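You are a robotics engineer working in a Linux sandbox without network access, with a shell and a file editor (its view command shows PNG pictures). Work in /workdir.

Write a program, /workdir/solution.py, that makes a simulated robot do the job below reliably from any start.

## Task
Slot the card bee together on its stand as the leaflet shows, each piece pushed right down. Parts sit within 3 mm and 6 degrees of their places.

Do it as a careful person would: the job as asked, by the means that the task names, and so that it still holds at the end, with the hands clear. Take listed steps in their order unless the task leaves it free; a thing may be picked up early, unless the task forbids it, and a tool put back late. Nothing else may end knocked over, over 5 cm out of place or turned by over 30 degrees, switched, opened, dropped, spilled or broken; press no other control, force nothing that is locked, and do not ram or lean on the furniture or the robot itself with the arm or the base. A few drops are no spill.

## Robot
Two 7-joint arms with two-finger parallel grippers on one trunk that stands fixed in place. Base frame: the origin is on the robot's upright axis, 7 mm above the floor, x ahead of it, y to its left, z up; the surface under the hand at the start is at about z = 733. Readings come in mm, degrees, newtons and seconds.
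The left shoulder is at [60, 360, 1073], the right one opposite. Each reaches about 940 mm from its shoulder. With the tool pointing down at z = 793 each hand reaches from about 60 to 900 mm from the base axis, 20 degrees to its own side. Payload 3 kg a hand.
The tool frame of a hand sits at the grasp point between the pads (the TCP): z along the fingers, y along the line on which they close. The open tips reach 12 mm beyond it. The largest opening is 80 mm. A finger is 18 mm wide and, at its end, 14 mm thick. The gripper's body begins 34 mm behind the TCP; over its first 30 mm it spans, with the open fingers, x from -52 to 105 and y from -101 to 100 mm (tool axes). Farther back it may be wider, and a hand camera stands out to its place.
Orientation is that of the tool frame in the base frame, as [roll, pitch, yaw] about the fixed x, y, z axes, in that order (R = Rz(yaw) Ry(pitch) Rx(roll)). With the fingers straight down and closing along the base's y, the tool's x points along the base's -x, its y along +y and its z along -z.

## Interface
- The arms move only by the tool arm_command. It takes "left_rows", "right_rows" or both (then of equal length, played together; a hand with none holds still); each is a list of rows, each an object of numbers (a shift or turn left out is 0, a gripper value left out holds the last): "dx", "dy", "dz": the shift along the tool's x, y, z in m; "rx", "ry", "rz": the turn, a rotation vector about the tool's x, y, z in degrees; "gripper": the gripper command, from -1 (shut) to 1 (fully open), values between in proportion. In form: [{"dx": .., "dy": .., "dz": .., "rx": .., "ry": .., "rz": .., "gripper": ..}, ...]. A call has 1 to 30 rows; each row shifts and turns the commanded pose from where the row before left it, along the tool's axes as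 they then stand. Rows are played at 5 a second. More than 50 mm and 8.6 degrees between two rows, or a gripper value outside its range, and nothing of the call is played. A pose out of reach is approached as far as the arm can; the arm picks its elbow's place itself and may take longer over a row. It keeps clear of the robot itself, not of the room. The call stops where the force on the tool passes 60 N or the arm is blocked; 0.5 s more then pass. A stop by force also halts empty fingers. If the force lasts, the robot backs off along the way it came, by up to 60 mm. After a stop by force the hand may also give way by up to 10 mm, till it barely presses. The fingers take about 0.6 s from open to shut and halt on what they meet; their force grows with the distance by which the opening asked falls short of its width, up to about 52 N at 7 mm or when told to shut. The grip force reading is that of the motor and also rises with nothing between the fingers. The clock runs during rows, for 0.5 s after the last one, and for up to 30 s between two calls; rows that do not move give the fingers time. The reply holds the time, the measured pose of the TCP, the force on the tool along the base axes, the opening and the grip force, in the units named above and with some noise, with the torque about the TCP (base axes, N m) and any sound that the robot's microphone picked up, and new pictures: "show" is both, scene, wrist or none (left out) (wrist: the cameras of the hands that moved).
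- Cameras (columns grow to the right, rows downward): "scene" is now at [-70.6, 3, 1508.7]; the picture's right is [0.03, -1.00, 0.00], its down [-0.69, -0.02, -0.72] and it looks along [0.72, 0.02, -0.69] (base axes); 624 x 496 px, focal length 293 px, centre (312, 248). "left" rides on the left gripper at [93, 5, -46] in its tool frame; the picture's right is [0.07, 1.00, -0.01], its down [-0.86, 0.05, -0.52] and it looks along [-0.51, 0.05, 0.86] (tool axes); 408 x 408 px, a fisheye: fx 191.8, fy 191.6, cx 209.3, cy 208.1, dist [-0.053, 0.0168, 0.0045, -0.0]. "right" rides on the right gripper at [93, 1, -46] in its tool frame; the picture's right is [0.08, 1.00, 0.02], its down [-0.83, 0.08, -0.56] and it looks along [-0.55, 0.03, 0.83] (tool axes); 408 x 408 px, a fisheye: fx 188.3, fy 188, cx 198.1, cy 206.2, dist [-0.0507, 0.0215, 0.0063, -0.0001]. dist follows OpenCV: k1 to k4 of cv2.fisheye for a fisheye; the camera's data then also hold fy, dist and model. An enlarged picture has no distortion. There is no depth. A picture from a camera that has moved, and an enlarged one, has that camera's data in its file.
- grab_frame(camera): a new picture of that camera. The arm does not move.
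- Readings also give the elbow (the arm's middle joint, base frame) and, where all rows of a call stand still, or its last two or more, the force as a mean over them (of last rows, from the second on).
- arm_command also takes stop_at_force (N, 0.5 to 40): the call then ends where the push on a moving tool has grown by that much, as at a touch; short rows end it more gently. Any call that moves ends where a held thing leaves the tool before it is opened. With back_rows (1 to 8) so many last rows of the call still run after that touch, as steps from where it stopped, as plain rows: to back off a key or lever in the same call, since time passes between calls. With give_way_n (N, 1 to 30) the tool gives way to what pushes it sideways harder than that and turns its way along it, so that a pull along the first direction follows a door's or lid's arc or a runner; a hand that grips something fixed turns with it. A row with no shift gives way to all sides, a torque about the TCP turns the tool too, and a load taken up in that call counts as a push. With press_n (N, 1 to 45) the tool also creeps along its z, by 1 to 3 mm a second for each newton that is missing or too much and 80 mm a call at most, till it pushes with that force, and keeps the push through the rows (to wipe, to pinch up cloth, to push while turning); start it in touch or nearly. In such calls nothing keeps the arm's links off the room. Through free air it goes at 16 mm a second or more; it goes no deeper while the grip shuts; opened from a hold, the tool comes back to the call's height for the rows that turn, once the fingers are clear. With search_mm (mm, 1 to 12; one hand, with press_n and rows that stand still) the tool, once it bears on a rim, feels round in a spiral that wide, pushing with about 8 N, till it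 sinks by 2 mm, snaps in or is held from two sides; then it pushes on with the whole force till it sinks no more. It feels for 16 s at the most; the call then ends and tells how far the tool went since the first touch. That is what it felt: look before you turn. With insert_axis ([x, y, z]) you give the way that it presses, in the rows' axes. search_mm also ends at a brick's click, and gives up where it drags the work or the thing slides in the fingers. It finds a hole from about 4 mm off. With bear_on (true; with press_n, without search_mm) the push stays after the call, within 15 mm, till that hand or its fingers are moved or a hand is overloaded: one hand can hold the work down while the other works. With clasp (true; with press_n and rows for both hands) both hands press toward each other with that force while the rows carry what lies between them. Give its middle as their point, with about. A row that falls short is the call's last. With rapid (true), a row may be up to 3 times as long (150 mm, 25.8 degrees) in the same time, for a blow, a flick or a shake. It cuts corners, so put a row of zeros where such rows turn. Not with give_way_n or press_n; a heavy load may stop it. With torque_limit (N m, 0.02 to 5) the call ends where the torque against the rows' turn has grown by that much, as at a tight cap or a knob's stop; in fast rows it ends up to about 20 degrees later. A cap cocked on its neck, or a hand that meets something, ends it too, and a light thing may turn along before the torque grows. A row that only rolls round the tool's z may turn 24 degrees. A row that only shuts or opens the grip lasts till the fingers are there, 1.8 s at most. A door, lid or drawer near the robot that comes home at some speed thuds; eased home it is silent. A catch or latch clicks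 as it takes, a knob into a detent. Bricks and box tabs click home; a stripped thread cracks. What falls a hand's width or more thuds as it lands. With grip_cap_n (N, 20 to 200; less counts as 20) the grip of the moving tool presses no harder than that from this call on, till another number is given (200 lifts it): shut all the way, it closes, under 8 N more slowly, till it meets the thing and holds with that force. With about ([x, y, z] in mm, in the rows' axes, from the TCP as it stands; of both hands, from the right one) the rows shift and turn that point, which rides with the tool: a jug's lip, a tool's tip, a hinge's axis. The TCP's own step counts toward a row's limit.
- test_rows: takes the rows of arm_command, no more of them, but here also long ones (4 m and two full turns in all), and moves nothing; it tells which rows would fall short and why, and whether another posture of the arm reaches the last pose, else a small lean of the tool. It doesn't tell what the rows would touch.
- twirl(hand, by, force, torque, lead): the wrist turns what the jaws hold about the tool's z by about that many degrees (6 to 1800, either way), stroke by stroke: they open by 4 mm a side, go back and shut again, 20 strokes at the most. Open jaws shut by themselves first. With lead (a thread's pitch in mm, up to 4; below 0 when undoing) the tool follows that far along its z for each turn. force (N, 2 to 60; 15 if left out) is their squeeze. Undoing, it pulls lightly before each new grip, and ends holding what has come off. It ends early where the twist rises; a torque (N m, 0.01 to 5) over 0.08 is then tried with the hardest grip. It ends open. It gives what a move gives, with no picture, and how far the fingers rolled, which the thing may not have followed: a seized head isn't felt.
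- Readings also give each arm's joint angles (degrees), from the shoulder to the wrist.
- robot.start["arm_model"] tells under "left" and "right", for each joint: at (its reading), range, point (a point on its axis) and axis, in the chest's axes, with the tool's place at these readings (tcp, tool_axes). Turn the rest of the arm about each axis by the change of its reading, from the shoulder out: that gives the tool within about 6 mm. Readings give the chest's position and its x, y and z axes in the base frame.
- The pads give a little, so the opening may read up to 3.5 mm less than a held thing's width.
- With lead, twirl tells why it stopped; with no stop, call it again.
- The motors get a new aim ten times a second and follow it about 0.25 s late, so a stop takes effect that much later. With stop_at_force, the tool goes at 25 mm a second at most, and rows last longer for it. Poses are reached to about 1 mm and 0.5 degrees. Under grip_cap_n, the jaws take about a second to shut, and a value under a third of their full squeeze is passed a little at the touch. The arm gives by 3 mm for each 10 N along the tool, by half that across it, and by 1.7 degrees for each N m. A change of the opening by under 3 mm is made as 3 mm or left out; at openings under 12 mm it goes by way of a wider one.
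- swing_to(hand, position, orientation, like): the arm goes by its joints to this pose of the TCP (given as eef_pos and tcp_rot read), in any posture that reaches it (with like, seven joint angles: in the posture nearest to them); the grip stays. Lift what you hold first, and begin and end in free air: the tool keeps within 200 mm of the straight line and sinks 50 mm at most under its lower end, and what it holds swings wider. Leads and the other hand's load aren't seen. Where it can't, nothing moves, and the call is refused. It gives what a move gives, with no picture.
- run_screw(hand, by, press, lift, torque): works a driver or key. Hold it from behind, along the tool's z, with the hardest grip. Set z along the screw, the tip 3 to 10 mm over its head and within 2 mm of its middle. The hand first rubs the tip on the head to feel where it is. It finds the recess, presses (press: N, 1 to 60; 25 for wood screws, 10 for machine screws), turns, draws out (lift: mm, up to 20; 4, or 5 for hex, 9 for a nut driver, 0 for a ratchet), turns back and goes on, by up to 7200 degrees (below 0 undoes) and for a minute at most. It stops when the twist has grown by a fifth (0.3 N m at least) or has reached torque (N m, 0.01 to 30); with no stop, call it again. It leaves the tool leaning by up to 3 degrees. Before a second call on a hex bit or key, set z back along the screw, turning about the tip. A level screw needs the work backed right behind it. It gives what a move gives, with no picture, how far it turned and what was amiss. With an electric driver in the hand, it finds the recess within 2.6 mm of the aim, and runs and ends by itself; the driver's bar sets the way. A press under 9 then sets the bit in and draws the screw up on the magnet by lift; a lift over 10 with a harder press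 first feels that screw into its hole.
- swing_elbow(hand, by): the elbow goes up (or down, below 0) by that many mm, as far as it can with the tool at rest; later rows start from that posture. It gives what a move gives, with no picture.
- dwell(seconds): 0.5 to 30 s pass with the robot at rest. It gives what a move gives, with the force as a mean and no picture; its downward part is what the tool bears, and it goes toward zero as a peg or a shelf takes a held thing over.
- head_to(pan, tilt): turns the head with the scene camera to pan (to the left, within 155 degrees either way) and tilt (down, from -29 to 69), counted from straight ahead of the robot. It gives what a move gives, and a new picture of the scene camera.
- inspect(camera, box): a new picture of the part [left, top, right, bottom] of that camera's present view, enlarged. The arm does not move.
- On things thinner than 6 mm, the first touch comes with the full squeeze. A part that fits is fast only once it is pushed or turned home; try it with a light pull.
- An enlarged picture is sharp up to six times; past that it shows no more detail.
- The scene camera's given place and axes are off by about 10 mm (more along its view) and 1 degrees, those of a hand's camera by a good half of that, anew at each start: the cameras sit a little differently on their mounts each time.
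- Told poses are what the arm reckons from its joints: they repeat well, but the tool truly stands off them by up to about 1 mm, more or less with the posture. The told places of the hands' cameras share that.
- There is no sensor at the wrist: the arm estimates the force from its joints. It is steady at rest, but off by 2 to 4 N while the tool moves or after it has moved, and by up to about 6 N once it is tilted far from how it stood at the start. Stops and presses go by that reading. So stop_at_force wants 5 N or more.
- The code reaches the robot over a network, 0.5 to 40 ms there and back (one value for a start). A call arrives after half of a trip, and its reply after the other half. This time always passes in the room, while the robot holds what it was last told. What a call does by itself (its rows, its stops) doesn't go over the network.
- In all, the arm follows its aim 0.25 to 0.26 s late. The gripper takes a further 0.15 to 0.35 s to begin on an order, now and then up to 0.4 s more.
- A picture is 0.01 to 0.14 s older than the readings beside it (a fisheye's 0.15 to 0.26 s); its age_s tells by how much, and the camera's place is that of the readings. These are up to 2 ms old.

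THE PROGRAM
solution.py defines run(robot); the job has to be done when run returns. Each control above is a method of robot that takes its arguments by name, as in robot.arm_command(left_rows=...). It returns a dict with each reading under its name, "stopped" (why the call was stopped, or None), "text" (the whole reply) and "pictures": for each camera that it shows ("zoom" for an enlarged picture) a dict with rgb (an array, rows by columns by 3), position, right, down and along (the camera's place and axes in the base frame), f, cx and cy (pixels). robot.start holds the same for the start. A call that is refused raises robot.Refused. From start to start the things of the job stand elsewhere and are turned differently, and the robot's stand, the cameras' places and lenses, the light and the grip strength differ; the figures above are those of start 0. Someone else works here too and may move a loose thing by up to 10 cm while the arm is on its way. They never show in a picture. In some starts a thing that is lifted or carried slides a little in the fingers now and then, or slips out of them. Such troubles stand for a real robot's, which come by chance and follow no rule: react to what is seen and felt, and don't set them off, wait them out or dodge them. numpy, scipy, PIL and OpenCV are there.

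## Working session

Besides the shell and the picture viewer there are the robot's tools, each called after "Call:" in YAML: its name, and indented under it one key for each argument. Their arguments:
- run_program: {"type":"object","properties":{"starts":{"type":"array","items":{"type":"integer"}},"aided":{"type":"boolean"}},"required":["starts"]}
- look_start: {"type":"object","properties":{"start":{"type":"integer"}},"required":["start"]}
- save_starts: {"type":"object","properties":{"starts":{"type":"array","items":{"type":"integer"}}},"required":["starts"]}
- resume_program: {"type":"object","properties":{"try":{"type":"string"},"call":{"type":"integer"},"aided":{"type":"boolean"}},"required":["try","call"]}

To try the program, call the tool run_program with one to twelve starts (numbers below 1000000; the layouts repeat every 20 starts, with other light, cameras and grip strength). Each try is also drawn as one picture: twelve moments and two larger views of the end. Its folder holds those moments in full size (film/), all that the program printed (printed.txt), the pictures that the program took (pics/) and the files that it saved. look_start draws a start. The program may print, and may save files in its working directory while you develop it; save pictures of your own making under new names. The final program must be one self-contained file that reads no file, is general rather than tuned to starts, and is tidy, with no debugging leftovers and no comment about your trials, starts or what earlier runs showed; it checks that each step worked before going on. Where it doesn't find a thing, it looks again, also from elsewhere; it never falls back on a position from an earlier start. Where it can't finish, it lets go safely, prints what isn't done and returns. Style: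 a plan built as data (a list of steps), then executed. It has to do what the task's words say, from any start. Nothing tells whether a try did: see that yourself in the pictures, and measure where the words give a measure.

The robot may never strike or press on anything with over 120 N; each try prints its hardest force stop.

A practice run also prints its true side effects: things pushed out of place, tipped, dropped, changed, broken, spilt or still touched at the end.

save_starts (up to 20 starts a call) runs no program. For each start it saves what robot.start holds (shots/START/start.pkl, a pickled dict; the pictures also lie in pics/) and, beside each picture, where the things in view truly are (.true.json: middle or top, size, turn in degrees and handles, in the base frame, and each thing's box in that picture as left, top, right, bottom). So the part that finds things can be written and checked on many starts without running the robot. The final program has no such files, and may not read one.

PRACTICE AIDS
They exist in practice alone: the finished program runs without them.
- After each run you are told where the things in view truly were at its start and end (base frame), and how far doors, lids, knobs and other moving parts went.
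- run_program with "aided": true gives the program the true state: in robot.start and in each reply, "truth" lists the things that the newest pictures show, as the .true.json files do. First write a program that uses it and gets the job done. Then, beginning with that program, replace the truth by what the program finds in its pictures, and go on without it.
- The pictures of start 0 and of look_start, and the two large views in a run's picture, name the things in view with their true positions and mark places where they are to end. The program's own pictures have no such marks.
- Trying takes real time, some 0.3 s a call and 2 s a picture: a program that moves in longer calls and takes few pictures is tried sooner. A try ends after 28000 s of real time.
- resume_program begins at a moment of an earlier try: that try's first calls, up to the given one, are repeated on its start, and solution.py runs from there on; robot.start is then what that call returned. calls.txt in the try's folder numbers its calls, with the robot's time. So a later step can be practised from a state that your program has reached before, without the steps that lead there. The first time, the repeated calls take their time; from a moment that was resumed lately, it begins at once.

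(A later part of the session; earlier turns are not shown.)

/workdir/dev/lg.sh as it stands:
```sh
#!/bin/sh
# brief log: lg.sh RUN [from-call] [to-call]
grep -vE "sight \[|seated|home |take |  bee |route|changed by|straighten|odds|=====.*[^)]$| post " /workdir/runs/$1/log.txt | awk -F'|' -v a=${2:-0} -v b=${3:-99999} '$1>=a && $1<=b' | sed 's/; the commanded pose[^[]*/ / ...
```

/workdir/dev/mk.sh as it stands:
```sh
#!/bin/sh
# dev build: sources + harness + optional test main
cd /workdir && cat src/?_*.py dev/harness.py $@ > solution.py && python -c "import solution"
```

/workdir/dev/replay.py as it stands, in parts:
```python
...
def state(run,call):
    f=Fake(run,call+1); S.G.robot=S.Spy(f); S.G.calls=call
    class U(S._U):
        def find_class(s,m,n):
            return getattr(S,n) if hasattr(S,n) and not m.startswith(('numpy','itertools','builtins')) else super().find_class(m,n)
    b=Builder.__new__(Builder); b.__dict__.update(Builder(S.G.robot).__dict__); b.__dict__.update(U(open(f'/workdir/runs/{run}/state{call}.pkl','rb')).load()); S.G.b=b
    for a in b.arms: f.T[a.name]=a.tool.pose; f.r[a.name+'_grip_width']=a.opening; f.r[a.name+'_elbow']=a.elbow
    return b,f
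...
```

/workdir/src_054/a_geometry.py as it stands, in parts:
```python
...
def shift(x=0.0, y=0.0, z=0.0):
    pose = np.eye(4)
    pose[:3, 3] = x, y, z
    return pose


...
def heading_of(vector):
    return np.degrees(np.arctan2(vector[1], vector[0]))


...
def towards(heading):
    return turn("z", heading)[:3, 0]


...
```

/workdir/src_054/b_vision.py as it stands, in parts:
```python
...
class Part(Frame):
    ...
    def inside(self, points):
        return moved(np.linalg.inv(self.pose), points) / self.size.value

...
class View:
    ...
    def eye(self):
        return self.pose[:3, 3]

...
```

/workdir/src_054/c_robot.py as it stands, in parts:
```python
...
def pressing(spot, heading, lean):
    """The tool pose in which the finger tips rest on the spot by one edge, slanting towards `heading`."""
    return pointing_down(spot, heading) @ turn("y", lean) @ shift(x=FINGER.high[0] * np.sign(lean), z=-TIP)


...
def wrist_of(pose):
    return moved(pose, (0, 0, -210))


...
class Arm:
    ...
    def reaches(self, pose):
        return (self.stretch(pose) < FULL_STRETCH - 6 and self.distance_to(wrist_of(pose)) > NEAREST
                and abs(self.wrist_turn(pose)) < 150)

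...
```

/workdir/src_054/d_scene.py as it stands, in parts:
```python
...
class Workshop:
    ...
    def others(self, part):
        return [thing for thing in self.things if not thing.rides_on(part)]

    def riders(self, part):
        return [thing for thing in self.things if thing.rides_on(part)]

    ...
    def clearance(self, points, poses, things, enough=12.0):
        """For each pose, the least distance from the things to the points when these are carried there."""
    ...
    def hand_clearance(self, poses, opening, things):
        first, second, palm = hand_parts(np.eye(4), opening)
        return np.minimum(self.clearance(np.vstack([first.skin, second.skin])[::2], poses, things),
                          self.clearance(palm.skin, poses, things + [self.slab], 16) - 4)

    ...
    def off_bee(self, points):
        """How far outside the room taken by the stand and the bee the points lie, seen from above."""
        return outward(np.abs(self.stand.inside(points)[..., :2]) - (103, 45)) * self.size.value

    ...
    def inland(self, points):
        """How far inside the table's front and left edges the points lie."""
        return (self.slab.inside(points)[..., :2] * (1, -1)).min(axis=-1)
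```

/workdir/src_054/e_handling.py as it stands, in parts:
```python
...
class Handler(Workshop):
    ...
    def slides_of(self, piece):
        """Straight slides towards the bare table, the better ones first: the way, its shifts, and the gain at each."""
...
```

Call:
run_program:
  starts: [800,802,804,806,807,809,811,813,816,819]

```text
start 800: the program ran to its end; ended at 982 s after 649 calls; force stops 0; side effects: none; picture: runs/054_start800/film.png
truly, at the start (base frame, mm): bee stand middle [772.0, -199.0, 748.0], turned -87.0 degrees; card bee body middle [773.0, 155.0, 782.0], turned -80.0 degrees; small black card disc middle [597.0, 191.0, 764.0], turned 106.0 degrees; yellow card disc middle [620.0, 110.0, 770.0], turned 106.0 degrees; large black card disc middle [608.0, 150.0, 774.0], turned 106.0 degrees; yellow card disc middle [643.0, 28.0, 770.0], turned 106.0 degrees; small black card disc middle [638.0, 57.0, 764.0], turned 113.0 degrees; card wing middle [690.0, 198.0, 779.0], turned -74.0 degrees; card wing middle [711.0, 121.0, 779.0], turned -74.0 degrees; card feeler piece middle [717.0, 16.0, 770.0], turned -79.0 degrees; bee parts rack middle [679.0, 112.0, 744.0], turned -74.0 degrees; bee leaflet middle [988.0, -88.0, 866.0], turned -85.0 degrees
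truly, at the end (base frame, mm): bee stand middle [498.0, -193.0, 748.0], turned -66.0 degrees; card bee body middle [498.0, -192.0, 788.0], turned -66.0 degrees; small black card disc middle [485.0, -162.0, 805.0], turned -65.0 degrees; yellow card disc middle [494.0, -183.0, 806.0], turned 114.0 degrees; large black card disc middle [503.0, -203.0, 806.0], turned 115.0 degrees; yellow card disc middle [513.0, -224.0, 806.0], turned -66.0 degrees; small black card disc middle [522.0, -244.0, 805.0], turned -67.0 degrees; card wing middle [517.0, -196.0, 851.0], turned -64.0 degrees; card wing middle [489.0, -210.0, 851.0], turned -65.0 degrees; card feeler piece middle [469.0, -128.0, 833.0], turned 114.0 degrees
body into the stand: the left arm was stopped on its way
front small disc: the left arm was stopped on its way

start 802: the program ran to its end; ended at 2340 s after 1360 calls; force stops 0; side effects: none; picture: runs/054_start802/film.png
truly, at the start (base frame, mm): bee stand middle [724.0, -183.0, 755.0], turned -76.0 degrees; card bee body middle [858.0, 87.0, 789.0], turned -105.0 degrees; small black card disc middle [734.0, 221.0, 771.0], turned 72.0 degrees; yellow card disc middle [707.0, 139.0, 777.0], turned 72.0 degrees; large black card disc middle [721.0, 180.0, 781.0], turned 72.0 degrees; yellow card disc middle [688.0, 65.0, 777.0], turned 66.0 degrees; small black card disc middle [692.0, 110.0, 771.0], turned 62.0 degrees; card wing middle [817.0, 174.0, 786.0], turned -108.0 degrees; card wing middle [792.0, 96.0, 786.0], turned -108.0 degrees; card feeler piece middle [744.0, 2.0, 777.0], turned 69.0 degrees; top plate middle [862.0, -439.0, 1384.0], turned -95.0 degrees; crimper frame middle [921.0, -251.0, 1420.0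], turned -95.0 degrees
truly, at the end (base frame, mm): bee stand middle [592.0, -90.0, 755.0], turned -65.0 degrees; card bee body middle [591.0, -89.0, 795.0], turned -66.0 degrees; small black card disc middle [577.0, -59.0, 813.0], turned 115.0 degrees; yellow card disc middle [587.0, -80.0, 814.0], turned 114.0 degrees; large black card disc middle [597.0, -101.0, 814.0], turned 115.0 degrees; yellow card disc middle [606.0, -122.0, 814.0], turned -66.0 degrees; small black card disc middle [615.0, -143.0, 813.0], turned 114.0 degrees; card wing middle [610.0, -94.0, 860.0], turned -65.0 degrees; card wing middle [582.0, -108.0, 860.0], turned 114.0 degrees; card feeler piece middle [562.0, -24.0, 841.0], turned 114.0 degrees
rear yellow disc: the left arm was stopped on its way
rear small disc: the left arm was stopped on its way
rear small disc: the small black disc did not slide along
far wing: the left arm was stopped on its way
far wing: the left arm was stopped on its way
near wing: the left arm was stopped on its way

start 804: the program ran to its end; ended at 4276 s after 2201 calls; force stops 0; side effects: none; picture: runs/054_start804/film.png
truly, at the start (base frame, mm): bee stand middle [653.0, -367.0, 753.0], turned -61.0 degrees; card bee body middle [825.0, -108.0, 789.0], turned -105.0 degrees; small black card disc middle [663.0, 2.0, 770.0], turned 84.0 degrees; yellow card disc middle [654.0, -88.0, 777.0], turned 84.0 degrees; large black card disc middle [656.0, -34.0, 781.0], turned 83.0 degrees; yellow card disc middle [645.0, -179.0, 777.0], turned 84.0 degrees; small black card disc middle [649.0, -134.0, 770.0], turned -95.0 degrees; card wing middle [758.0, -27.0, 786.0], turned -96.0 degrees; card wing middle [750.0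, -113.0, 786.0], turned -96.0 degrees; card feeler piece middle [709.0, -244.0, 776.0], turned 65.0 degrees
truly, at the end (base frame, mm): bee stand middle [481.0, -190.0, 753.0], turned -65.0 degrees; card bee body middle [605.0, -34.0, 738.0], turned 11.0 degrees; small black card disc middle [643.0, 262.0, 770.0], turned 76.0 degrees; yellow card disc middle [622.0, 174.0, 777.0], turned 76.0 degrees; large black card disc middle [631.0, 227.0, 781.0], turned 75.0 degrees; yellow card disc middle [600.0, 85.0, 777.0], turned 77.0 degrees; small black card disc middle [611.0, 129.0, 770.0], turned -103.0 degrees; card wing middle [733.0, 219.0, 786.0], turned -104.0 degrees; card wing middle [717.0, 135.0, 786.0], turned -104.0 degrees; card feeler piece middle [526.0, -22.0, 738.0], turned -15.0 degrees
body into the stand: the left arm was stopped on its way
body into the stand: the body does not come free
body into the stand: the body does not come free
body into the stand: there is no room for the fingers at the body
body into the stand: there is no room for the fingers at the body
body into the stand: there is no room for the fingers at the body
body into the stand: there is no room for the fingers at the body
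body into the stand: there is no room for the fingers at the body
body into the stand: call limit
body into the stand: call limit
body into the stand: call limit
body into the stand: call limit
Not done: body into the stand; large disc onto the middle; front yellow disc; rear yellow disc; front small disc; rear small disc; feelers onto the head; check what the wings will cover; far wing; near wing; slide the rack back; check the whole bee
.limit: raise SystemError('call limit')
                        ^^^^^^^^^^^^^^^^^^^^^^^^^^^^^^^
SystemError: call limit

start 806: the program ran to its end; ended at 1578 s after 895 calls; force stops 0; side effects: bee rib0 on the floor; picture: runs/054_start806/film.png
truly, at the start (base frame, mm): bee stand middle [757.0, -151.0, 753.0], turned -99.0 degrees; card bee body middle [847.0, 178.0, 789.0], turned -79.0 degrees; small black card disc middle [661.0, 232.0, 770.0], turned 105.0 degrees; yellow card disc middle [684.0, 144.0, 776.0], turned 105.0 degrees; large black card disc middle [664.0, 198.0, 780.0], turned 109.0 degrees; yellow card disc middle [707.0, 57.0, 776.0], turned 105.0 degrees; small black card disc middle [695.0, 100.0, 770.0], turned 105.0 degrees; card wing middle [760.0, 237.0, 786.0], turned -75.0 degrees; card wing middle [782.0, 154.0, 786.0], turned -75.0 degrees; card feeler piece middle [787.0, 33.0, 776.0], turned -75.0 degrees; top plate middle [887.0, -408.0, 1380.0], turned -94.0 degrees; crimper frame middle [937.0, -214.0, 1414.0], turned -94.0 degrees; bee parts rack middle [748.0, 145.0, 749.0], turned -75.0 degrees
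truly, at the end (base frame, mm): bee stand middle [593.0, -72.0, 753.0], turned -58.0 degrees; card bee body middle [592.0, -71.0, 795.0], turned -58.0 degrees; small black card disc middle [646.0, 187.0, -2.0], turned 153.0 degrees; yellow card disc middle [587.0, -62.0, 814.0], turned 122.0 degrees; large black card disc middle [527.0, 632.0, 738.0], turned -15.0 degrees; yellow card disc middle [612.0, -103.0, 814.0], turned 122.0 degrees; small black card disc middle [649.0, 304.0, 770.0], turned 92.0 degrees; card wing middle [743.0, 423.0, 786.0], turned -88.0 degrees; card wing middle [746.0, 338.0, 786.0], turned -88.0 degrees; card feeler piece middle [724.0, 218.0, 776.0], turned -88.0 degrees; bee parts rack middle [710.0, 336.0, 749.0], turned -88.0 degrees
body into the stand: the left arm was stopped on its way
front small disc: the left arm was stopped on its way
front small disc: the small black disc is not where it should be
large disc onto the middle: the large black disc was not found
large disc onto the middle: the large black disc was not found
large disc onto the middle: the large black disc was not found
large disc onto the middle: the large black disc was not found
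large disc onto the middle: the large black disc was not found
large disc onto the middle: the large black disc was not found
large disc onto the middle: the large black disc was not found
large disc onto the middle: the large black disc was not found
large disc onto the middle: the large black disc was not found
large disc onto the middle: the large black disc was not found
large disc onto the middle: the large black disc was not found
large disc onto the middle: the large black disc was not found
Not done: large disc onto the middle; front small disc; rear small disc; feelers onto the head; check what the wings will cover; far wing; near wing; slide the rack back; check the whole bee

start 807: the program ran to its end; ended at 2594 s after 1385 calls; force stops 0; side effects: none; picture: runs/054_start807/film.png
truly, at the start (base frame, mm): bee stand middle [651.0, -301.0, 751.0], turned -99.0 degrees; card bee body middle [758.0, 7.0, 789.0], turned -94.0 degrees; small black card disc middle [598.0, 120.0, 769.0], turned 86.0 degrees; yellow card disc middle [591.0, 23.0, 776.0], turned 86.0 degrees; large black card disc middle [594.0, 72.0, 780.0], turned 86.0 degrees; yellow card disc middle [584.0, -73.0, 776.0], turned 87.0 degrees; small black card disc middle [585.0, -34.0, 769.0], turned 83.0 degrees; card wing middle [700.0, 91.0, 786.0], turned -94.0 degrees; card wing middle [693.0, 0.0, 786.0], turned -94.0 degrees; card feeler piece middle [659.0, -114.0, 775.0], turned 90.0 degrees; crimper frame middle [853.0, -343.0, 1408.0], turned -90.0 degrees; bee parts rack middle [656.0, 3.0, 746.0], turned -94.0 degrees; bee leaflet middle [907.0, -232.0, 866.0], turned -91.0 degrees; top plate middle [821.0, -542.0, 1376.0], turned -90.0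 degrees
truly, at the end (base frame, mm): bee stand middle [471.0, -192.0, 751.0], turned -65.0 degrees; card bee body middle [470.0, -191.0, 796.0], turned -65.0 degrees; small black card disc middle [454.0, -157.0, 816.0], turned 115.0 degrees; yellow card disc middle [465.0, -181.0, 816.0], turned 115.0 degrees; large black card disc middle [476.0, -204.0, 817.0], turned 115.0 degrees; yellow card disc middle [487.0, -227.0, 816.0], turned 114.0 degrees; small black card disc middle [497.0, -250.0, 816.0], turned -65.0 degrees; card wing middle [492.0, -196.0, 867.0], turned 116.0 degrees; card wing middle [460.0, -211.0, 867.0], turned -64.0 degrees; card feeler piece middle [437.0, -118.0, 847.0], turned 112.0 degrees
body into the stand: the left arm was stopped on its way
front small disc: the left arm was stopped on its way
far wing: the left arm was stopped on its way
far wing: the left arm was stopped on its way
near wing: the wing did not slide along

start 809: the program ran to its end; ended at 2059 s after 807 calls; force stops 0; side effects: none; picture: runs/054_start809/film.png
truly, at the start (base frame, mm): bee stand middle [597.0, -219.0, 763.0], turned -88.0 degrees; card bee body middle [749.0, 76.0, 798.0], turned -99.0 degrees; small black card disc middle [608.0, 200.0, 779.0], turned -101.0 degrees; yellow card disc middle [598.0, 102.0, 786.0], turned 81.0 degrees; large black card disc middle [598.0, 133.0, 789.0], turned 71.0 degrees; yellow card disc middle [585.0, 16.0, 786.0], turned 81.0 degrees; small black card disc middle [598.0, 46.0, 779.0], turned 94.0 degrees; card wing middle [702.0, 156.0, 795.0], turned -99.0 degrees; card wing middle [689.0, 74.0, 795.0], turned -99.0 degrees; card feeler piece middle [648.0, -36.0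, 785.0], turned -99.0 degrees; bee parts rack middle [656.0, 79.0, 759.0], turned -99.0 degrees; bee leaflet middle [897.0, -155.0, 880.0], turned -102.0 degrees
truly, at the end (base frame, mm): bee stand middle [441.0, -230.0, 763.0], turned -65.0 degrees; card bee body middle [441.0, -230.0, 804.0], turned -65.0 degrees; small black card disc middle [608.0, 200.0, 779.0], turned -101.0 degrees; yellow card disc middle [386.0, -130.0, 749.0], turned -11.0 degrees; large black card disc middle [446.0, -241.0, 823.0], turned 115.0 degrees; yellow card disc middle [436.0, -220.0, 822.0], turned 115.0 degrees; small black card disc middle [598.0, 46.0, 779.0], turned 94.0 degrees; card wing middle [702.0, 156.0, 795.0], turned -99.0 degrees; card wing middle [689.0, 74.0, 795.0], turned -99.0 degrees; card feeler piece middle [648.0, -36.0, 785.0], turned -99.0 degrees
front yellow disc: the left arm was stopped on its way
rear yellow disc: there is no room for the fingers at the yellow disc
rear yellow disc: there is no room for the fingers at the yellow disc
rear yellow disc: there is no room for the fingers at the yellow disc
rear yellow disc: there is no room for the fingers at the yellow disc
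rear yellow disc: there is no room for the fingers at the yellow disc
rear yellow disc: there is no room for the fingers at the yellow disc
rear yellow disc: there is no room for the fingers at the yellow disc
rear yellow disc: there is no room for the fingers at the yellow disc
rear yellow disc: there is no room for the fingers at the yellow disc
rear yellow disc: there is no room for the fingers at the yellow disc
rear yellow disc: there is no room for the fingers at the yellow disc
rear yellow disc: there is no room for the fingers at the yellow disc
Not done: rear yellow disc; front small disc; rear small disc; feelers onto the head; check what the wings will cover; far wing; near wing; slide the rack back; check the whole bee

start 811: the program ran to its end; ended at 4443 s after 2201 calls; force stops 0; side effects: none; picture: runs/054_start811/film.png
truly, at the start (base frame, mm): bee stand middle [672.0, -214.0, 756.0], turned -95.0 degrees; card bee body middle [736.0, 70.0, 790.0], turned -99.0 degrees; small black card disc middle [597.0, 170.0, 772.0], turned 93.0 degrees; yellow card disc middle [586.0, 97.0, 778.0], turned 81.0 degrees; large black card disc middle [593.0, 140.0, 782.0], turned 81.0 degrees; yellow card disc middle [584.0, 19.0, 778.0], turned 83.0 degrees; small black card disc middle [578.0, 65.0, 772.0], turned 78.0 degrees; card wing middle [690.0, 150.0, 787.0], turned -99.0 degrees; card wing middle [677.0, 68.0, 787.0], turned -99.0 degrees; card feeler piece middle [637.0, -50.0, 778.0], turned 72.0 degrees; bee parts rack middle [644.0, 73.0, 752.0], turned -99.0 degrees
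truly, at the end (base frame, mm): bee stand middle [441.0, -233.0, 756.0], turned -65.0 degrees; card bee body middle [441.0, -232.0, 796.0], turned -65.0 degrees; small black card disc middle [427.0, -201.0, 815.0], turned -65.0 degrees; yellow card disc middle [436.0, -222.0, 815.0], turned -65.0 degrees; large black card disc middle [446.0, -243.0, 815.0], turned 115.0 degrees; yellow card disc middle [456.0, -264.0, 815.0], turned -65.0 degrees; small black card disc middle [465.0, -285.0, 815.0], turned 115.0 degrees; card wing middle [444.0, 549.0, 741.0], turned -112.0 degrees; card wing middle [461.0, -236.0, 861.0], turned -65.0 degrees; card feeler piece middle [410.0, -166.0, 843.0], turned 115.0 degrees
set out the stand: the stand's block is not between the fingers
front yellow disc: the left arm was stopped on its way
rear yellow disc: the left arm was stopped on its way
rear yellow disc: the yellow disc does not come free
rear small disc: the left arm was stopped on its way
rear small disc: the left arm was stopped on its way
rear small disc: the left arm was stopped on its way
far wing: the left arm was stopped on its way
far wing: the left arm was stopped on its way
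near wing: call limit
near wing: call limit
near wing: call limit
near wing: call limit
near wing: call limit
near wing: call limit
near wing: call limit
near wing: call limit
near wing: call limit
near wing: call limit
near wing: call limit
near wing: call limit
Not done: near wing; slide the rack back; check the whole bee
.limit: raise SystemError('call limit')
                        ^^^^^^^^^^^^^^^^^^^^^^^^^^^^^^^
SystemError: call limit

start 813: the program ran to its end; ended at 1097 s after 699 calls; force stops 0; side effects: none; picture: runs/054_start813/film.png
truly, at the start (base frame, mm): bee stand middle [629.0, -161.0, 747.0], turned -76.0 degrees; card bee body middle [686.0, 142.0, 781.0], turned -78.0 degrees; small black card disc middle [528.0, 176.0, 763.0], turned 110.0 degrees; yellow card disc middle [549.0, 105.0, 769.0], turned 119.0 degrees; large black card disc middle [542.0, 136.0, 773.0], turned 110.0 degrees; yellow card disc middle [585.0, 4.0, 769.0], turned 103.0 degrees; small black card disc middle [565.0, 66.0, 763.0], turned 110.0 degrees; card wing middle [620.0, 189.0, 778.0], turned -70.0 degrees; card wing middle [647.0, 114.0, 778.0], turned -70.0 degrees; card feeler piece middle [656.0, 13.0, 769.0], turned 112.0 degrees; bee parts rack middle [616.0, 103.0, 743.0], turned -70.0 degrees; bee leaflet middle [896.0, -116.0, 865.0], turned -93.0 degrees; crimper frame middle [840.0, -218.0, 1413.0], turned -88.0 degrees; top plate middle [805.0, -412.0, 1377.0], turned -88.0 degrees
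truly, at the end (base frame, mm): bee stand middle [451.0, -222.0, 747.0], turned -65.0 degrees; card bee body middle [451.0, -221.0, 786.0], turned -65.0 degrees; small black card disc middle [475.0, -273.0, 804.0], turned -65.0 degrees; yellow card disc middle [446.0, -212.0, 805.0], turned 115.0 degrees; large black card disc middle [456.0, -232.0, 805.0], turned -66.0 degrees; yellow card disc middle [465.0, -253.0, 805.0], turned -65.0 degrees; small black card disc middle [437.0, -192.0, 804.0], turned -65.0 degrees; card wing middle [442.0, -239.0, 849.0], turned -65.0 degrees; card wing middle [470.0, -226.0, 849.0], turned -65.0 degrees; card feeler piece middle [421.0, -157.0, 832.0], turned -65.0 degrees
front small disc: the left arm was stopped on its way
near wing: the left arm was stopped on its way

start 816: the program ran to its end; ended at 1315 s after 859 calls; force stops 0; side effects: none; picture: runs/054_start816/film.png
truly, at the start (base frame, mm): bee stand middle [676.0, -115.0, 746.0], turned -70.0 degrees; card bee body middle [744.0, 213.0, 782.0], turned -78.0 degrees; small black card disc middle [580.0, 285.0, 763.0], turned 97.0 degrees; yellow card disc middle [591.0, 186.0, 770.0], turned -78.0 degrees; large black card disc middle [575.0, 238.0, 773.0], turned 97.0 degrees; yellow card disc middle [604.0, 89.0, 770.0], turned 102.0 degrees; small black card disc middle [608.0, 132.0, 763.0], turned 95.0 degrees; card wing middle [671.0, 273.0, 779.0], turned -78.0 degrees; card wing middle [688.0, 191.0, 779.0], turned -78.0 degrees; card feeler piece middle [681.0, 61.0, 769.0], turned 110.0 degrees; bee parts rack middle [654.0, 184.0, 743.0], turned -78.0 degrees; crimper frame middle [899.0, -136.0, 1412.0],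 turned -84.0 degrees
truly, at the end (base frame, mm): bee stand middle [512.0, -170.0, 746.0], turned -65.0 degrees; card bee body middle [512.0, -169.0, 788.0], turned -65.0 degrees; small black card disc middle [497.0, -138.0, 807.0], turned 116.0 degrees; yellow card disc middle [507.0, -159.0, 807.0], turned -65.0 degrees; large black card disc middle [517.0, -181.0, 807.0], turned 115.0 degrees; yellow card disc middle [527.0, -202.0, 807.0], turned -65.0 degrees; small black card disc middle [537.0, -224.0, 807.0], turned -65.0 degrees; card wing middle [532.0, -173.0, 854.0], turned -66.0 degrees; card wing middle [502.0, -188.0, 854.0], turned -65.0 degrees; card feeler piece middle [480.0, -102.0, 835.0], turned -65.0 degrees
rear yellow disc: the left arm was stopped on its way
front small disc: the left arm was stopped on its way
rear small disc: the left arm was stopped on its way
far wing: the left arm was stopped on its way

start 819: the program ran to its end; ended at 995 s after 669 calls; force stops 0; side effects: none; picture: runs/054_start819/film.png
truly, at the start (base frame, mm): bee stand middle [722.0, -170.0, 755.0], turned -117.0 degrees; card bee body middle [790.0, 119.0, 792.0], turned -92.0 degrees; small black card disc middle [636.0, 220.0, 772.0], turned 88.0 degrees; yellow card disc middle [632.0, 129.0, 779.0], turned 88.0 degrees; large black card disc middle [636.0, 184.0, 783.0], turned 85.0 degrees; yellow card disc middle [628.0, 39.0, 779.0], turned 88.0 degrees; small black card disc middle [630.0, 84.0, 772.0], turned 88.0 degrees; card wing middle [733.0, 196.0, 789.0], turned -92.0 degrees; card wing middle [729.0, 110.0, 789.0], turned -92.0 degrees; card feeler piece middle [699.0, -8.0, 778.0], turned 89.0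 degrees; bee parts rack middle [694.0, 112.0, 751.0], turned -92.0 degrees; bee leaflet middle [985.0, -133.0, 872.0], turned -88.0 degrees
truly, at the end (base frame, mm): bee stand middle [545.0, -134.0, 755.0], turned -66.0 degrees; card bee body middle [545.0, -133.0, 798.0], turned -66.0 degrees; small black card disc middle [530.0, -101.0, 817.0], turned 113.0 degrees; yellow card disc middle [540.0, -124.0, 817.0], turned 115.0 degrees; large black card disc middle [550.0, -145.0, 817.0], turned 113.0 degrees; yellow card disc middle [560.0, -168.0, 817.0], turned 114.0 degrees; small black card disc middle [570.0, -190.0, 817.0], turned 115.0 degrees; card wing middle [566.0, -138.0, 865.0], turned -67.0 degrees; card wing middle [534.0, -152.0, 865.0], turned -68.0 degrees; card feeler piece middle [514.0, -64.0, 846.0], turned 114.0 degrees
rear yellow disc: the yellow disc slipped out of the fingers
rear small disc: the left arm was stopped on its way
near wing: the wing slipped out of the fingers
```

```bash
cd /workdir && cat runs/054_*/log.txt | grep "let go" | awk '{printf "%.2f ", $4}'; echo; F='askew\|drawn\|refind\| edge \|miss \|sink\|stroke\|====='; sh dev/lg.sh 054_start809 140 520 | grep -v "$F" | cut -c1-125 | tail -22; echo; sh dev/lg.sh 054_start806 250 560 | grep -v "askew\|drawn\| edge \|miss \|stroke\|=====" | cut -c1-135 | tail -20
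```

```text
0.91 0.89 0.91 0.85 0.91 0.93 0.94 0.86 0.91 0.84 
157|427s INJECT yellow disc [ 453.6 -115.1 130.9] rack 103.0 bee 16.0 0.0
157|427s TROUBLE the left arm was stopped on its way
201|499s seek yellow disc [ 392. -128. 751.] [ 385.1 -130.3 749.1] [-0.01, -0, 1.0] 0.8536427617073059 [d018]
266|909s TROUBLE there is no room for the fingers at the yellow disc
306|980s seek yellow disc [ 384. -128. 759.] [ 386.4 -130.5 748.6] [-0.01, -0, 1.0] 0.8604848980903625 [d028]
318|1231s TROUBLE there is no room for the fingers at the yellow disc
353|1309s seek yellow disc [ 384. -136. 751.] [ 386.5 -130.6 748.5] [-0.01, -0, 1.0] 0.8675739169120789 [d033]
365|1580s TROUBLE there is no room for the fingers at the yellow disc
402|1653s seek yellow disc [ 384. -128. 751.] [ 386.4 -130.7 748.5] [-0.01, -0, 1.0] 0.8624951243400574 [d038]
414|1809s TROUBLE there is no room for the fingers at the yellow disc
449|1880s seek yellow disc [ 384. -128. 751.] [ 386.4 -130.4 748.4] [-0.01, 0, 1.0] 0.8542986512184143 [d043]
462|2050s TROUBLE there is no room for the fingers at the yellow disc
499|2118s seek yellow disc [ 384. -128. 751.] [ 386.4 -130.4 748.5] [-0.01, 0, 1.0] 0.8480049967765808 [d048]
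511|2295s TROUBLE there is no room for the fingers at the yellow disc

285|847s refind stand [598.9 -69.4 738.1] [0.92] [d017]
295|864s refind rack [717.6 301.4 738.4] [0.86, 0.72, 0.8, 0.79, 0.85, 0.86, 0.91, 0.9, 0.89] [d018]
309|916s seek body [680. 40. 741.1] [647.6 46.8 740.3] [0, 0, 1.0] 0.8394995927810669 [d019]
320|951s slide body -1.8 0.0 0 14 [-93.9 109.2]
344|1001s refind stand [591. -72.7 738.1] [0.96] [d021]
355|1023s refind rack [708.8 335.3 738.4] [0.83, 0.89, 0.86, 0.82, 0.89, 0.86, 0.89, 0.88, 0.9] [d022]
369|1069s seek body [592. 152. 741.1] [554.6 161.8 739.9] [0, 0, 1.0] 0.8548461198806763 [d023]
374|1077s push body [554.6 161.8 739.6] [463.2 202.4 739.6] -27
390|1101s lying [ 3.3 -10.1 7.4] 0.83 [d025]
390|1102s push body [469. 197.1 739.6] [496.2 455.7 739.6] -7
408|1136s lying [19. 23.2 25.3] 0.82 [d026]
408|1137s push body [459.2 452.8 739.6] [477.8 629. 739.6] -25
425|1167s lying [ 3.6 -8.8 5.7] 0.85 [d027]
425|1167s push body [482.8 623.5 739.6] [420.2 641.5 739.6] -6
440|1185s lying [-4.6 0.5 -0.4] 0.88 [d028]
440|1186s push body [421.7 645.7 739.6] [409. 651.9 739.6] 1
454|1198s lying [ 0.2 0.1 -0.3] 0.88 [d029]
482|1251s sink [-0.1 0. 2.3 0.2 0.1 -0. ]
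517|1321s sink [-0.3 -0.8 2.1 -0.4 0. 0.2]
559|1388s sink [-0.4 -0.1 1.3 0.2 0.3 -0.1]
```

```bash
cd /workdir && awk -F'|' '$1>=600 && $1<=900' runs/054_start806/log.txt | grep -v "askew\|drawn\|=====\|straighten\|not found\|changed by" | sed 's/left joints allow a turn about the tool.s z of//; s/  */ /g' | cut -c1-170 | head -24; ls runs/054_start806/*.pkl runs/054_start809/*.pkl | sed 's/.*state//; s/.pkl//' | tr '\n' ' '
```

```text
603|1453s seated [ 0.1 -0.2 -0.1 -0.3 0.3 -0.2] False [0.84, 0.86, 0.89, 0.87, 0.87] [d048]
612|1463s take small black disc [-0.4 0.2 0.1 -1. 0.1 0.3] [-0.5 -0.2 1.1 0.5 0. -0.2] [-0.1 0.2 0.2] [0.91, 0.92] 0 [d049]
618|1471s route [[630.0, 437.0, 78.0], [540.0, 434.0, 78.0], [547.0, 140.0, 78.0], [562.0, -49.0, 183.0]]
622|1484s sight [ 0.3 0.2 -0.1 0. 0. 0. ] [ 0.4 -0.2 -0.2 0. 0.9 0.3] [-0.3 -0.1 -0.2 -0.1 -0.2 -0.1] [ 0.2 -0.1 -0.5] [0.91, 0.87, 0.83, 0.86] [d051]
624|1487s INJECT small black disc [561.1 -48.9 184. ] rack 243.0 bee -31.0 0.0
624|1487s TROUBLE the left arm was stopped on its way
625|1488s ! arm_command {} : [310.0, -80.0] heard: thud [561.1, -48.9, 922.1] [-3.4, -0.5, -1.4] 0.0
644|1510s refind stand [591.1 -71.7 738. ] [0.91, 0.92, 0.92, 0.94, 0.9] [d052]
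654|1522s refind rack [709.1 335.2 737.4] [0.87, 0.88, 0.86, 0.81, 0.89] [d053]
657|1530s odds [600. -72. 853.1] 0.001
657|1530s odds [384. 480. 813.1] 0.0
657|1530s odds [784. 328. 757.1] 0.0
666|1557s seek small black disc [600. -72. 853.1] [591.1 -87.1 820.7] [0.5, -0.87, 0.02] 0.86800217628479 [d054]
669|1565s post [-0.7 -0.7 -1.8] 0.8130363 [d055]
677|1573s take small black disc [ 1.4 0.9 0.3 1.2 0. -0.3] [-0.5 -0.3 -0.1 -0.2 0.1 1.9] [ 0.1 -0.1 0.5] [0.81, 0.87] 7 [d056]
682|1582s route None
687|1603s sight [ 0.9 1. -0. 0. 0. 0. ] [20.3 -0.2 3.4 0.2 7. 0.5] [-0.1 0. 0.1 0. 0.4 0.2] [ 1.6 -0.3 0.1] [0.9, 0.94, 0.39, 0.89] [d057]
687|1604s TROUBLE the small black disc is not where it should be
703|1643s refind stand [591.5 -71.6 737.9] [0.9, 0.9, 0.9, 0.03, 0.91] [d058]
706|1651s post [-1.4 -1.1 -2.4] 0.80024314 [d059]
719|1678s refind stand [591.8 -71.6 737.9] [0.88, 0.93, 0.93, 0.9] [d060]
722|1684s post [-0.1 -0.8 -1.5] 0.8215542 [d061]
737|1716s refind stand [591.3 -71.6 737.9] [0.91, 0.94, 0.93, 0.91] [d062]
740|1723s post [-0.6 -0.7 -1.4] 0.8140998 [d063]
runs/054_start806/start 0 105 149 44 489 528 566 603 624 666 687 69 703 706 719 722 737 740 753 756 769 772 786 789 802 805 818 821 834 837 850 853 86 866 869 882 895 runs/054_start809/start 0 102 139 157 201 247 266 306 318 353 365 402 414 44 449 46 462 499 511 546 558 594 608 646 65 659 695 708 744 757 794 807 
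```

```bash
cd /workdir && python - <<'EOF'
import cv2,numpy as np
P='runs/054_start806/'
a=cv2.imread(P+'d054.jpg'); b=np.hstack([cv2.imread(P+'d056.jpg')[:,700:],cv2.imread(P+'d057.jpg')])
r=lambda im:cv2.resize(im,(1400,int(700*1400/im.shape[1])),interpolation=cv2.INTER_AREA)
cv2.imwrite('tmp/m.jpg',np.vstack([r(a),r(b)]))
EOF
```

```text
(no output)
```

View /workdir/tmp/m.jpg

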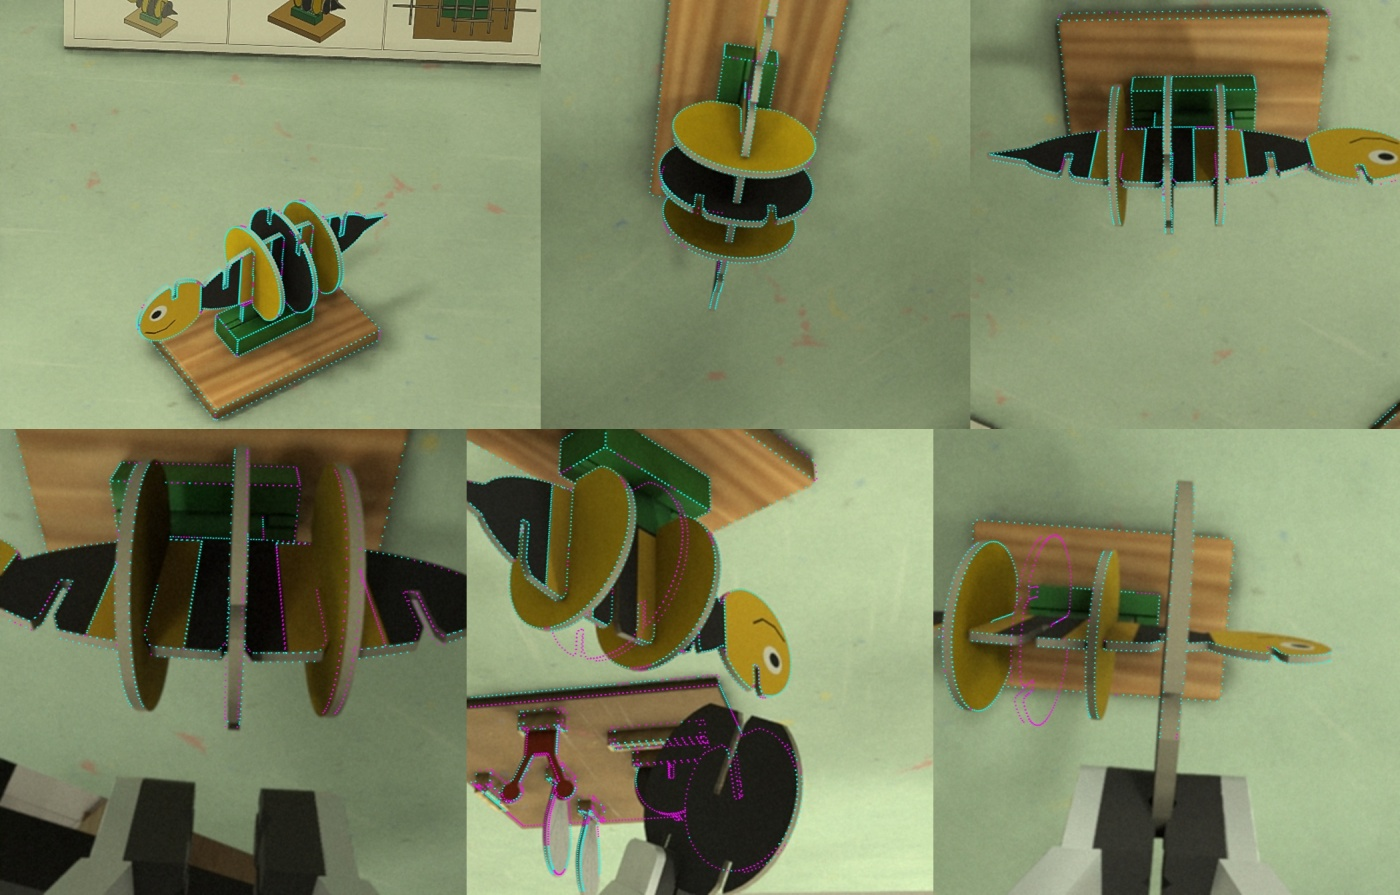

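```bash
cd /workdir && export OMP_NUM_THREADS=1 && sh dev/mk.sh && sh dev/lg.sh 054_start809 200 270 | cut -c1-120 | grep -v "askew\|drawn"; cat > dev/t_809.py <<'EOF'
import sys; sys.path.insert(0,'/workdir/dev')
from replay import *
b,f=state('054_start809',306)
p=[p for p in b.pieces if p.parent is b.table][0]
print(p.shape.name,b.stand.inside(p.middle),b.inland(p.middle),b.off_bee(p.middle),b.clearance(p.skin,[np.eye(4)],b.others(p)))
for w,s,g in b.slides_of(p): print(round(heading_of(w)-heading_of(b.stand.pose[:,0])),g.max().round(),g.argmax())
for lean in (-20,20,-42,42):
  for sw in (90,-90):
    for h in (90,-90,120,-120):
        way=towards(heading_of(b.stand.pose[:,0])+h)
        pose=pressing(p.middle-way*(33+22),heading_of(way)+sw,lean)
        c=b.hand_clearance([shift(*way*d)@pose for d in (0,20,40,60,90)],6,b.others(p)+[b.slab])
        if c[:3].min()>-1: print(lean,sw,h,c,[a.reaches(pose) for a in b.arms])
EOF
python dev/t_809.py;  F='askew\|drawn\|refind\| edge \|miss \|sink\|stroke\|====='; sh dev/lg.sh 054_start804 60 2200 | grep -v "$F" | sed 's/seek \([a-z ]*\) \[[^]]*\]/\1/' | cut -c1-90 | awk 'NR<14 || (NR>40 && NR%3==0)' | head -48
```

```text
201|499s seek yellow disc [ 392. -128. 751.] [ 385.1 -130.3 749.1] [-0.01, -0, 1.0] 0.8536427617073059 [d018]
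237|556s sink [ 0.2 0.5 2.4 -0.1 -0.2 0.4]
256|579s edge (1, 0, 0) [-6.4 2.7 0. 0. 0. 0.4] [d025]
256|579s miss [722.4 395.6 12.7] -121.3
266|909s TROUBLE there is no room for the fingers at the yellow disc
266|909s ===== rear yellow disc (recover)
yellow disc [-117.2   -7.7    2.5] 138.77349745592971 13.746835782645908 [11.4]
195 57.0 20
165 57.0 20
150 54.0 22
210 51.0 17
180 57.0 19
135 51.0 24
225 47.0 16
-75 42.0 22
240 42.0 15
-90 39.0 18
104|450s let go 0.9097963 [-0.6 0. 27.6] [d004]
124|477s INJECT body [693.3 -66.6 137.8] rack 60.0 bee 199.0 0.0
124|477s TROUBLE the left arm was stopped on its way
167|566s body [654.8 -86.1 743.1] [-0, -0.04, 1.0] 0.822314441204071 [d010]
179|599s feeler piece [604.9 -3. 745.6] [-0.03, -0.15, 0.99] 0.8027325868606567 [d011]
184|621s slide body -1.8 1.0 -20 47 [-81.7 19.6]
231|728s body [ 591.2 -113.3 741.8] [0.01, -0.03, 1.0] 0.793278157711029 [d015]
242|774s feeler piece [524.6 -47.6 737.8] [-0.02, 0.02, 1.0] 0.8823481798171997 [d016]
247|788s push body [ 591.2 -113.3 739.4] [613.7 -74.3 739.4] 35
264|814s lying [ -4.4 15. -13.2] 0.91 [d018]
304|900s body [614.5 -84. 740.8] [0, 0, 1.0] 0.7889483571052551 [d021]
317|943s feeler piece [533. -42.8 739.6] [-0.01, 0, 1.0] 0.8973661065101624 [d022]
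324|963s push body [614.5 -84. 739.4] [ 637. -123. 739.4] 0
891|2158s lying [-0.9 -8.9 8.2] 0.91 [d067]
948|2287s slide body -1.8 0.0 0 30 [-17.8 38. ]
1013|2422s slide body -1.8 0.0 0 9 [-5.1 17.3]
1079|2537s slide body -1.8 0.0 -20 3 [ 26.1 -24.8]
1141|2635s push body [616.9 -67. 739.4] [ 594.4 -106. 739.4] -35
1177|2677s lying [ 3.9 -11.3 7.5] 0.9 [d089]
1194|2701s push body [ 601.6 -104.1 739.4] [615.5 -61.3 739.4] 35
1228|2742s lying [-0.5 -9.1 7.7] 0.9 [d092]
1246|2764s push body [ 573.4 -134.6 739.4] [ 603.5 -101.2 739.4] 35
1280|2795s lying [ 2.5 10.8 -7.4] 0.9 [d095]
1297|2813s push body [ 603.5 -112.3 739.4] [608.2 -67.5 739.4] 35
1331|2847s lying [ 3. -10.1 7.5] 0.9 [d098]
1348|2866s push body [606.5 -81.3 739.4] [ 584. -120.3 739.4] -35
1382|2900s lying [ -4.5 15.4 -13.2] 0.9 [d101]
1399|2921s push body [ 590.3 -122.1 739.4] [612.8 -83.1 739.4] 35
1433|2955s lying [ 3.3 -11.4 7.3] 0.89 [d104]
1489|3027s body [607.3 -91.3 740.5] [0, -0, 1.0] 0.808559000492096 [d108]
1522|3075s lying [ 3.5 -11.6 7.5] 0.9 [d111]
1540|3097s push body [609.5 -94.2 739.4] [ 579.4 -127.6 739.4] -35
1574|3135s lying [ 2. 11.7 -7.8] 0.9 [d114]
1591|3154s push body [ 588. -126.7 739.4] [601.9 -83.9 739.4] 35
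1625|3188s lying [ 0.9 -9.9 7.6] 0.9 [d117]
1642|3207s push body [603.7 -96. 739.4] [ 573.6 -129.4 739.4] -35
1676|3239s lying [ 3.5 12.2 -7.4] 0.9 [d120]
1694|3262s push body [ 581.6 -129.3 739.4] [611.7 -95.9 739.4] 35
1728|3293s lying [-0.1 -0.5 -1.1] 0.9 [d123]
1790|3402s slide body -1.8 0.0 0 11 [-6.8 23. ]
1848|3478s TROUBLE the body does not come free
1907|3557s TROUBLE there is no room for the fingers at the body
1966|3639s TROUBLE there is no room for the fingers at the body
2025|3718s TROUBLE there is no room for the fingers at the body
2085|3802s TROUBLE there is no room for the fingers at the body
2144|3895s TROUBLE there is no room for the fingers at the body
```

```bash
cd /workdir && export OMP_NUM_THREADS=1 && sed -n '/^PALM/,/^TIP/p' src/a_geometry.py; sed -n '/    def off_rack/,$p;/    def inland/,+4p' src/d_scene.py | head -24; cat > dev/t_809.py <<'EOF'
import sys; sys.path.insert(0,'/workdir/dev')
from replay import *
b,f=state('054_start809',306)
p=[p for p in b.pieces if p.parent is b.table][0]
for lean in (-42,-20,20,42):
  for sw in (90,-90):
    for h in (90,):
        way=towards(heading_of(b.stand.pose[:,0])+h)
        pose=pressing(p.middle-way*(33+22),heading_of(way)+sw,lean)
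        P=[shift(*way*d)@pose for d in (0,20,40,60,90)]
        print(lean,sw,b.stand.inside(wrist_of(pose)),{t.shape.name:round(float(b.hand_clearance(P,6,[t]).min()),1) for t in b.riders(b.stand)[:3]+[b.slab,b.rack]},[a.reaches(pose) for a in b.arms])
EOF
python dev/t_809.py
```

```text
PALM = Shape("palm", Box((-23, 23), (-102, 102), (-60, -34), spacing=5),
             Box((-54, 34), (-102, 102), (-110, -56), spacing=8), Box((-55, 55), (-55, 55), (-260, -100), spacing=15),
             Box((72, 116), (-22, 26), (-85, -34), BLACK, 5), Box((30, 100), (-8, 12), (-125, -70), BLACK, 15))
LINK = Shape("arm", Box((-75, 75), (-75, 75), (-70, 200), WHITE, 100), Box((-75, 75), (-75, 75), (200, 470), BLACK, 100))
TIP = 12.0
    def off_rack(self, points):
        """How far outside the rack's board the points lie, seen from above."""
        return outward(np.abs(self.rack.inside(points)[..., :2]) - BOARD.high[:2]) * self.size.value

    def off_bee(self, points):
        """How far outside the room taken by the stand and the bee the points lie, seen from above."""
        return outward(np.abs(self.stand.inside(points)[..., :2]) - (103, 45)) * self.size.value

    def off_work(self, points):
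        return np.minimum(self.off_rack(points), self.off_bee(points))

    def inland(self, points):
    def inland(self, points):
        """How far inside the table's front and left edges the points lie."""
        """How far inside the table's front and left edges the points lie."""
        return (self.slab.inside(points)[..., :2] * (1, -1)).min(axis=-1)
        return (self.slab.inside(points)[..., :2] * (1, -1)).min(axis=-1)
-42 90 [-262.8  -64.5  179.5] {'stand': -39.2, 'body': -39.2, 'yellow disc': -39.2, 'table': -39.2, 'rack': -39.2} [True, True]
-42 -90 [ 28.4 -64.5 179.5] {'stand': -39.2, 'body': -39.2, 'yellow disc': -39.2, 'table': -39.2, 'rack': -39.2} [True, True]
-20 90 [-185.8  -64.5  221.2] {'stand': 4.5, 'body': -5.4, 'yellow disc': 4.5, 'table': 1.8, 'rack': 4.5} [True, True]
-20 -90 [-48.5 -64.5 221.2] {'stand': -11.5, 'body': -5.4, 'yellow disc': -5.1, 'table': 1.8, 'rack': 4.5} [True, True]
20 90 [-48.5 -64.5 221.2] {'stand': 12.0, 'body': -5.2, 'yellow disc': 10.9, 'table': 1.8, 'rack': 12.0} [True, True]
20 -90 [-185.8  -64.5  221.2] {'stand': 12.0, 'body': -5.4, 'yellow disc': -5.2, 'table': 1.8, 'rack': 12.0} [True, True]
42 90 [ 28.4 -64.5 179.5] {'stand': -4.9, 'body': -5.4, 'yellow disc': -5.2, 'table': 2.2, 'rack': 12.0} [True, True]
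42 -90 [-262.8  -64.5  179.5] {'stand': 12.0, 'body': -4.6, 'yellow disc': 12.0, 'table': 2.2, 'rack': 12.0} [True, True]
```

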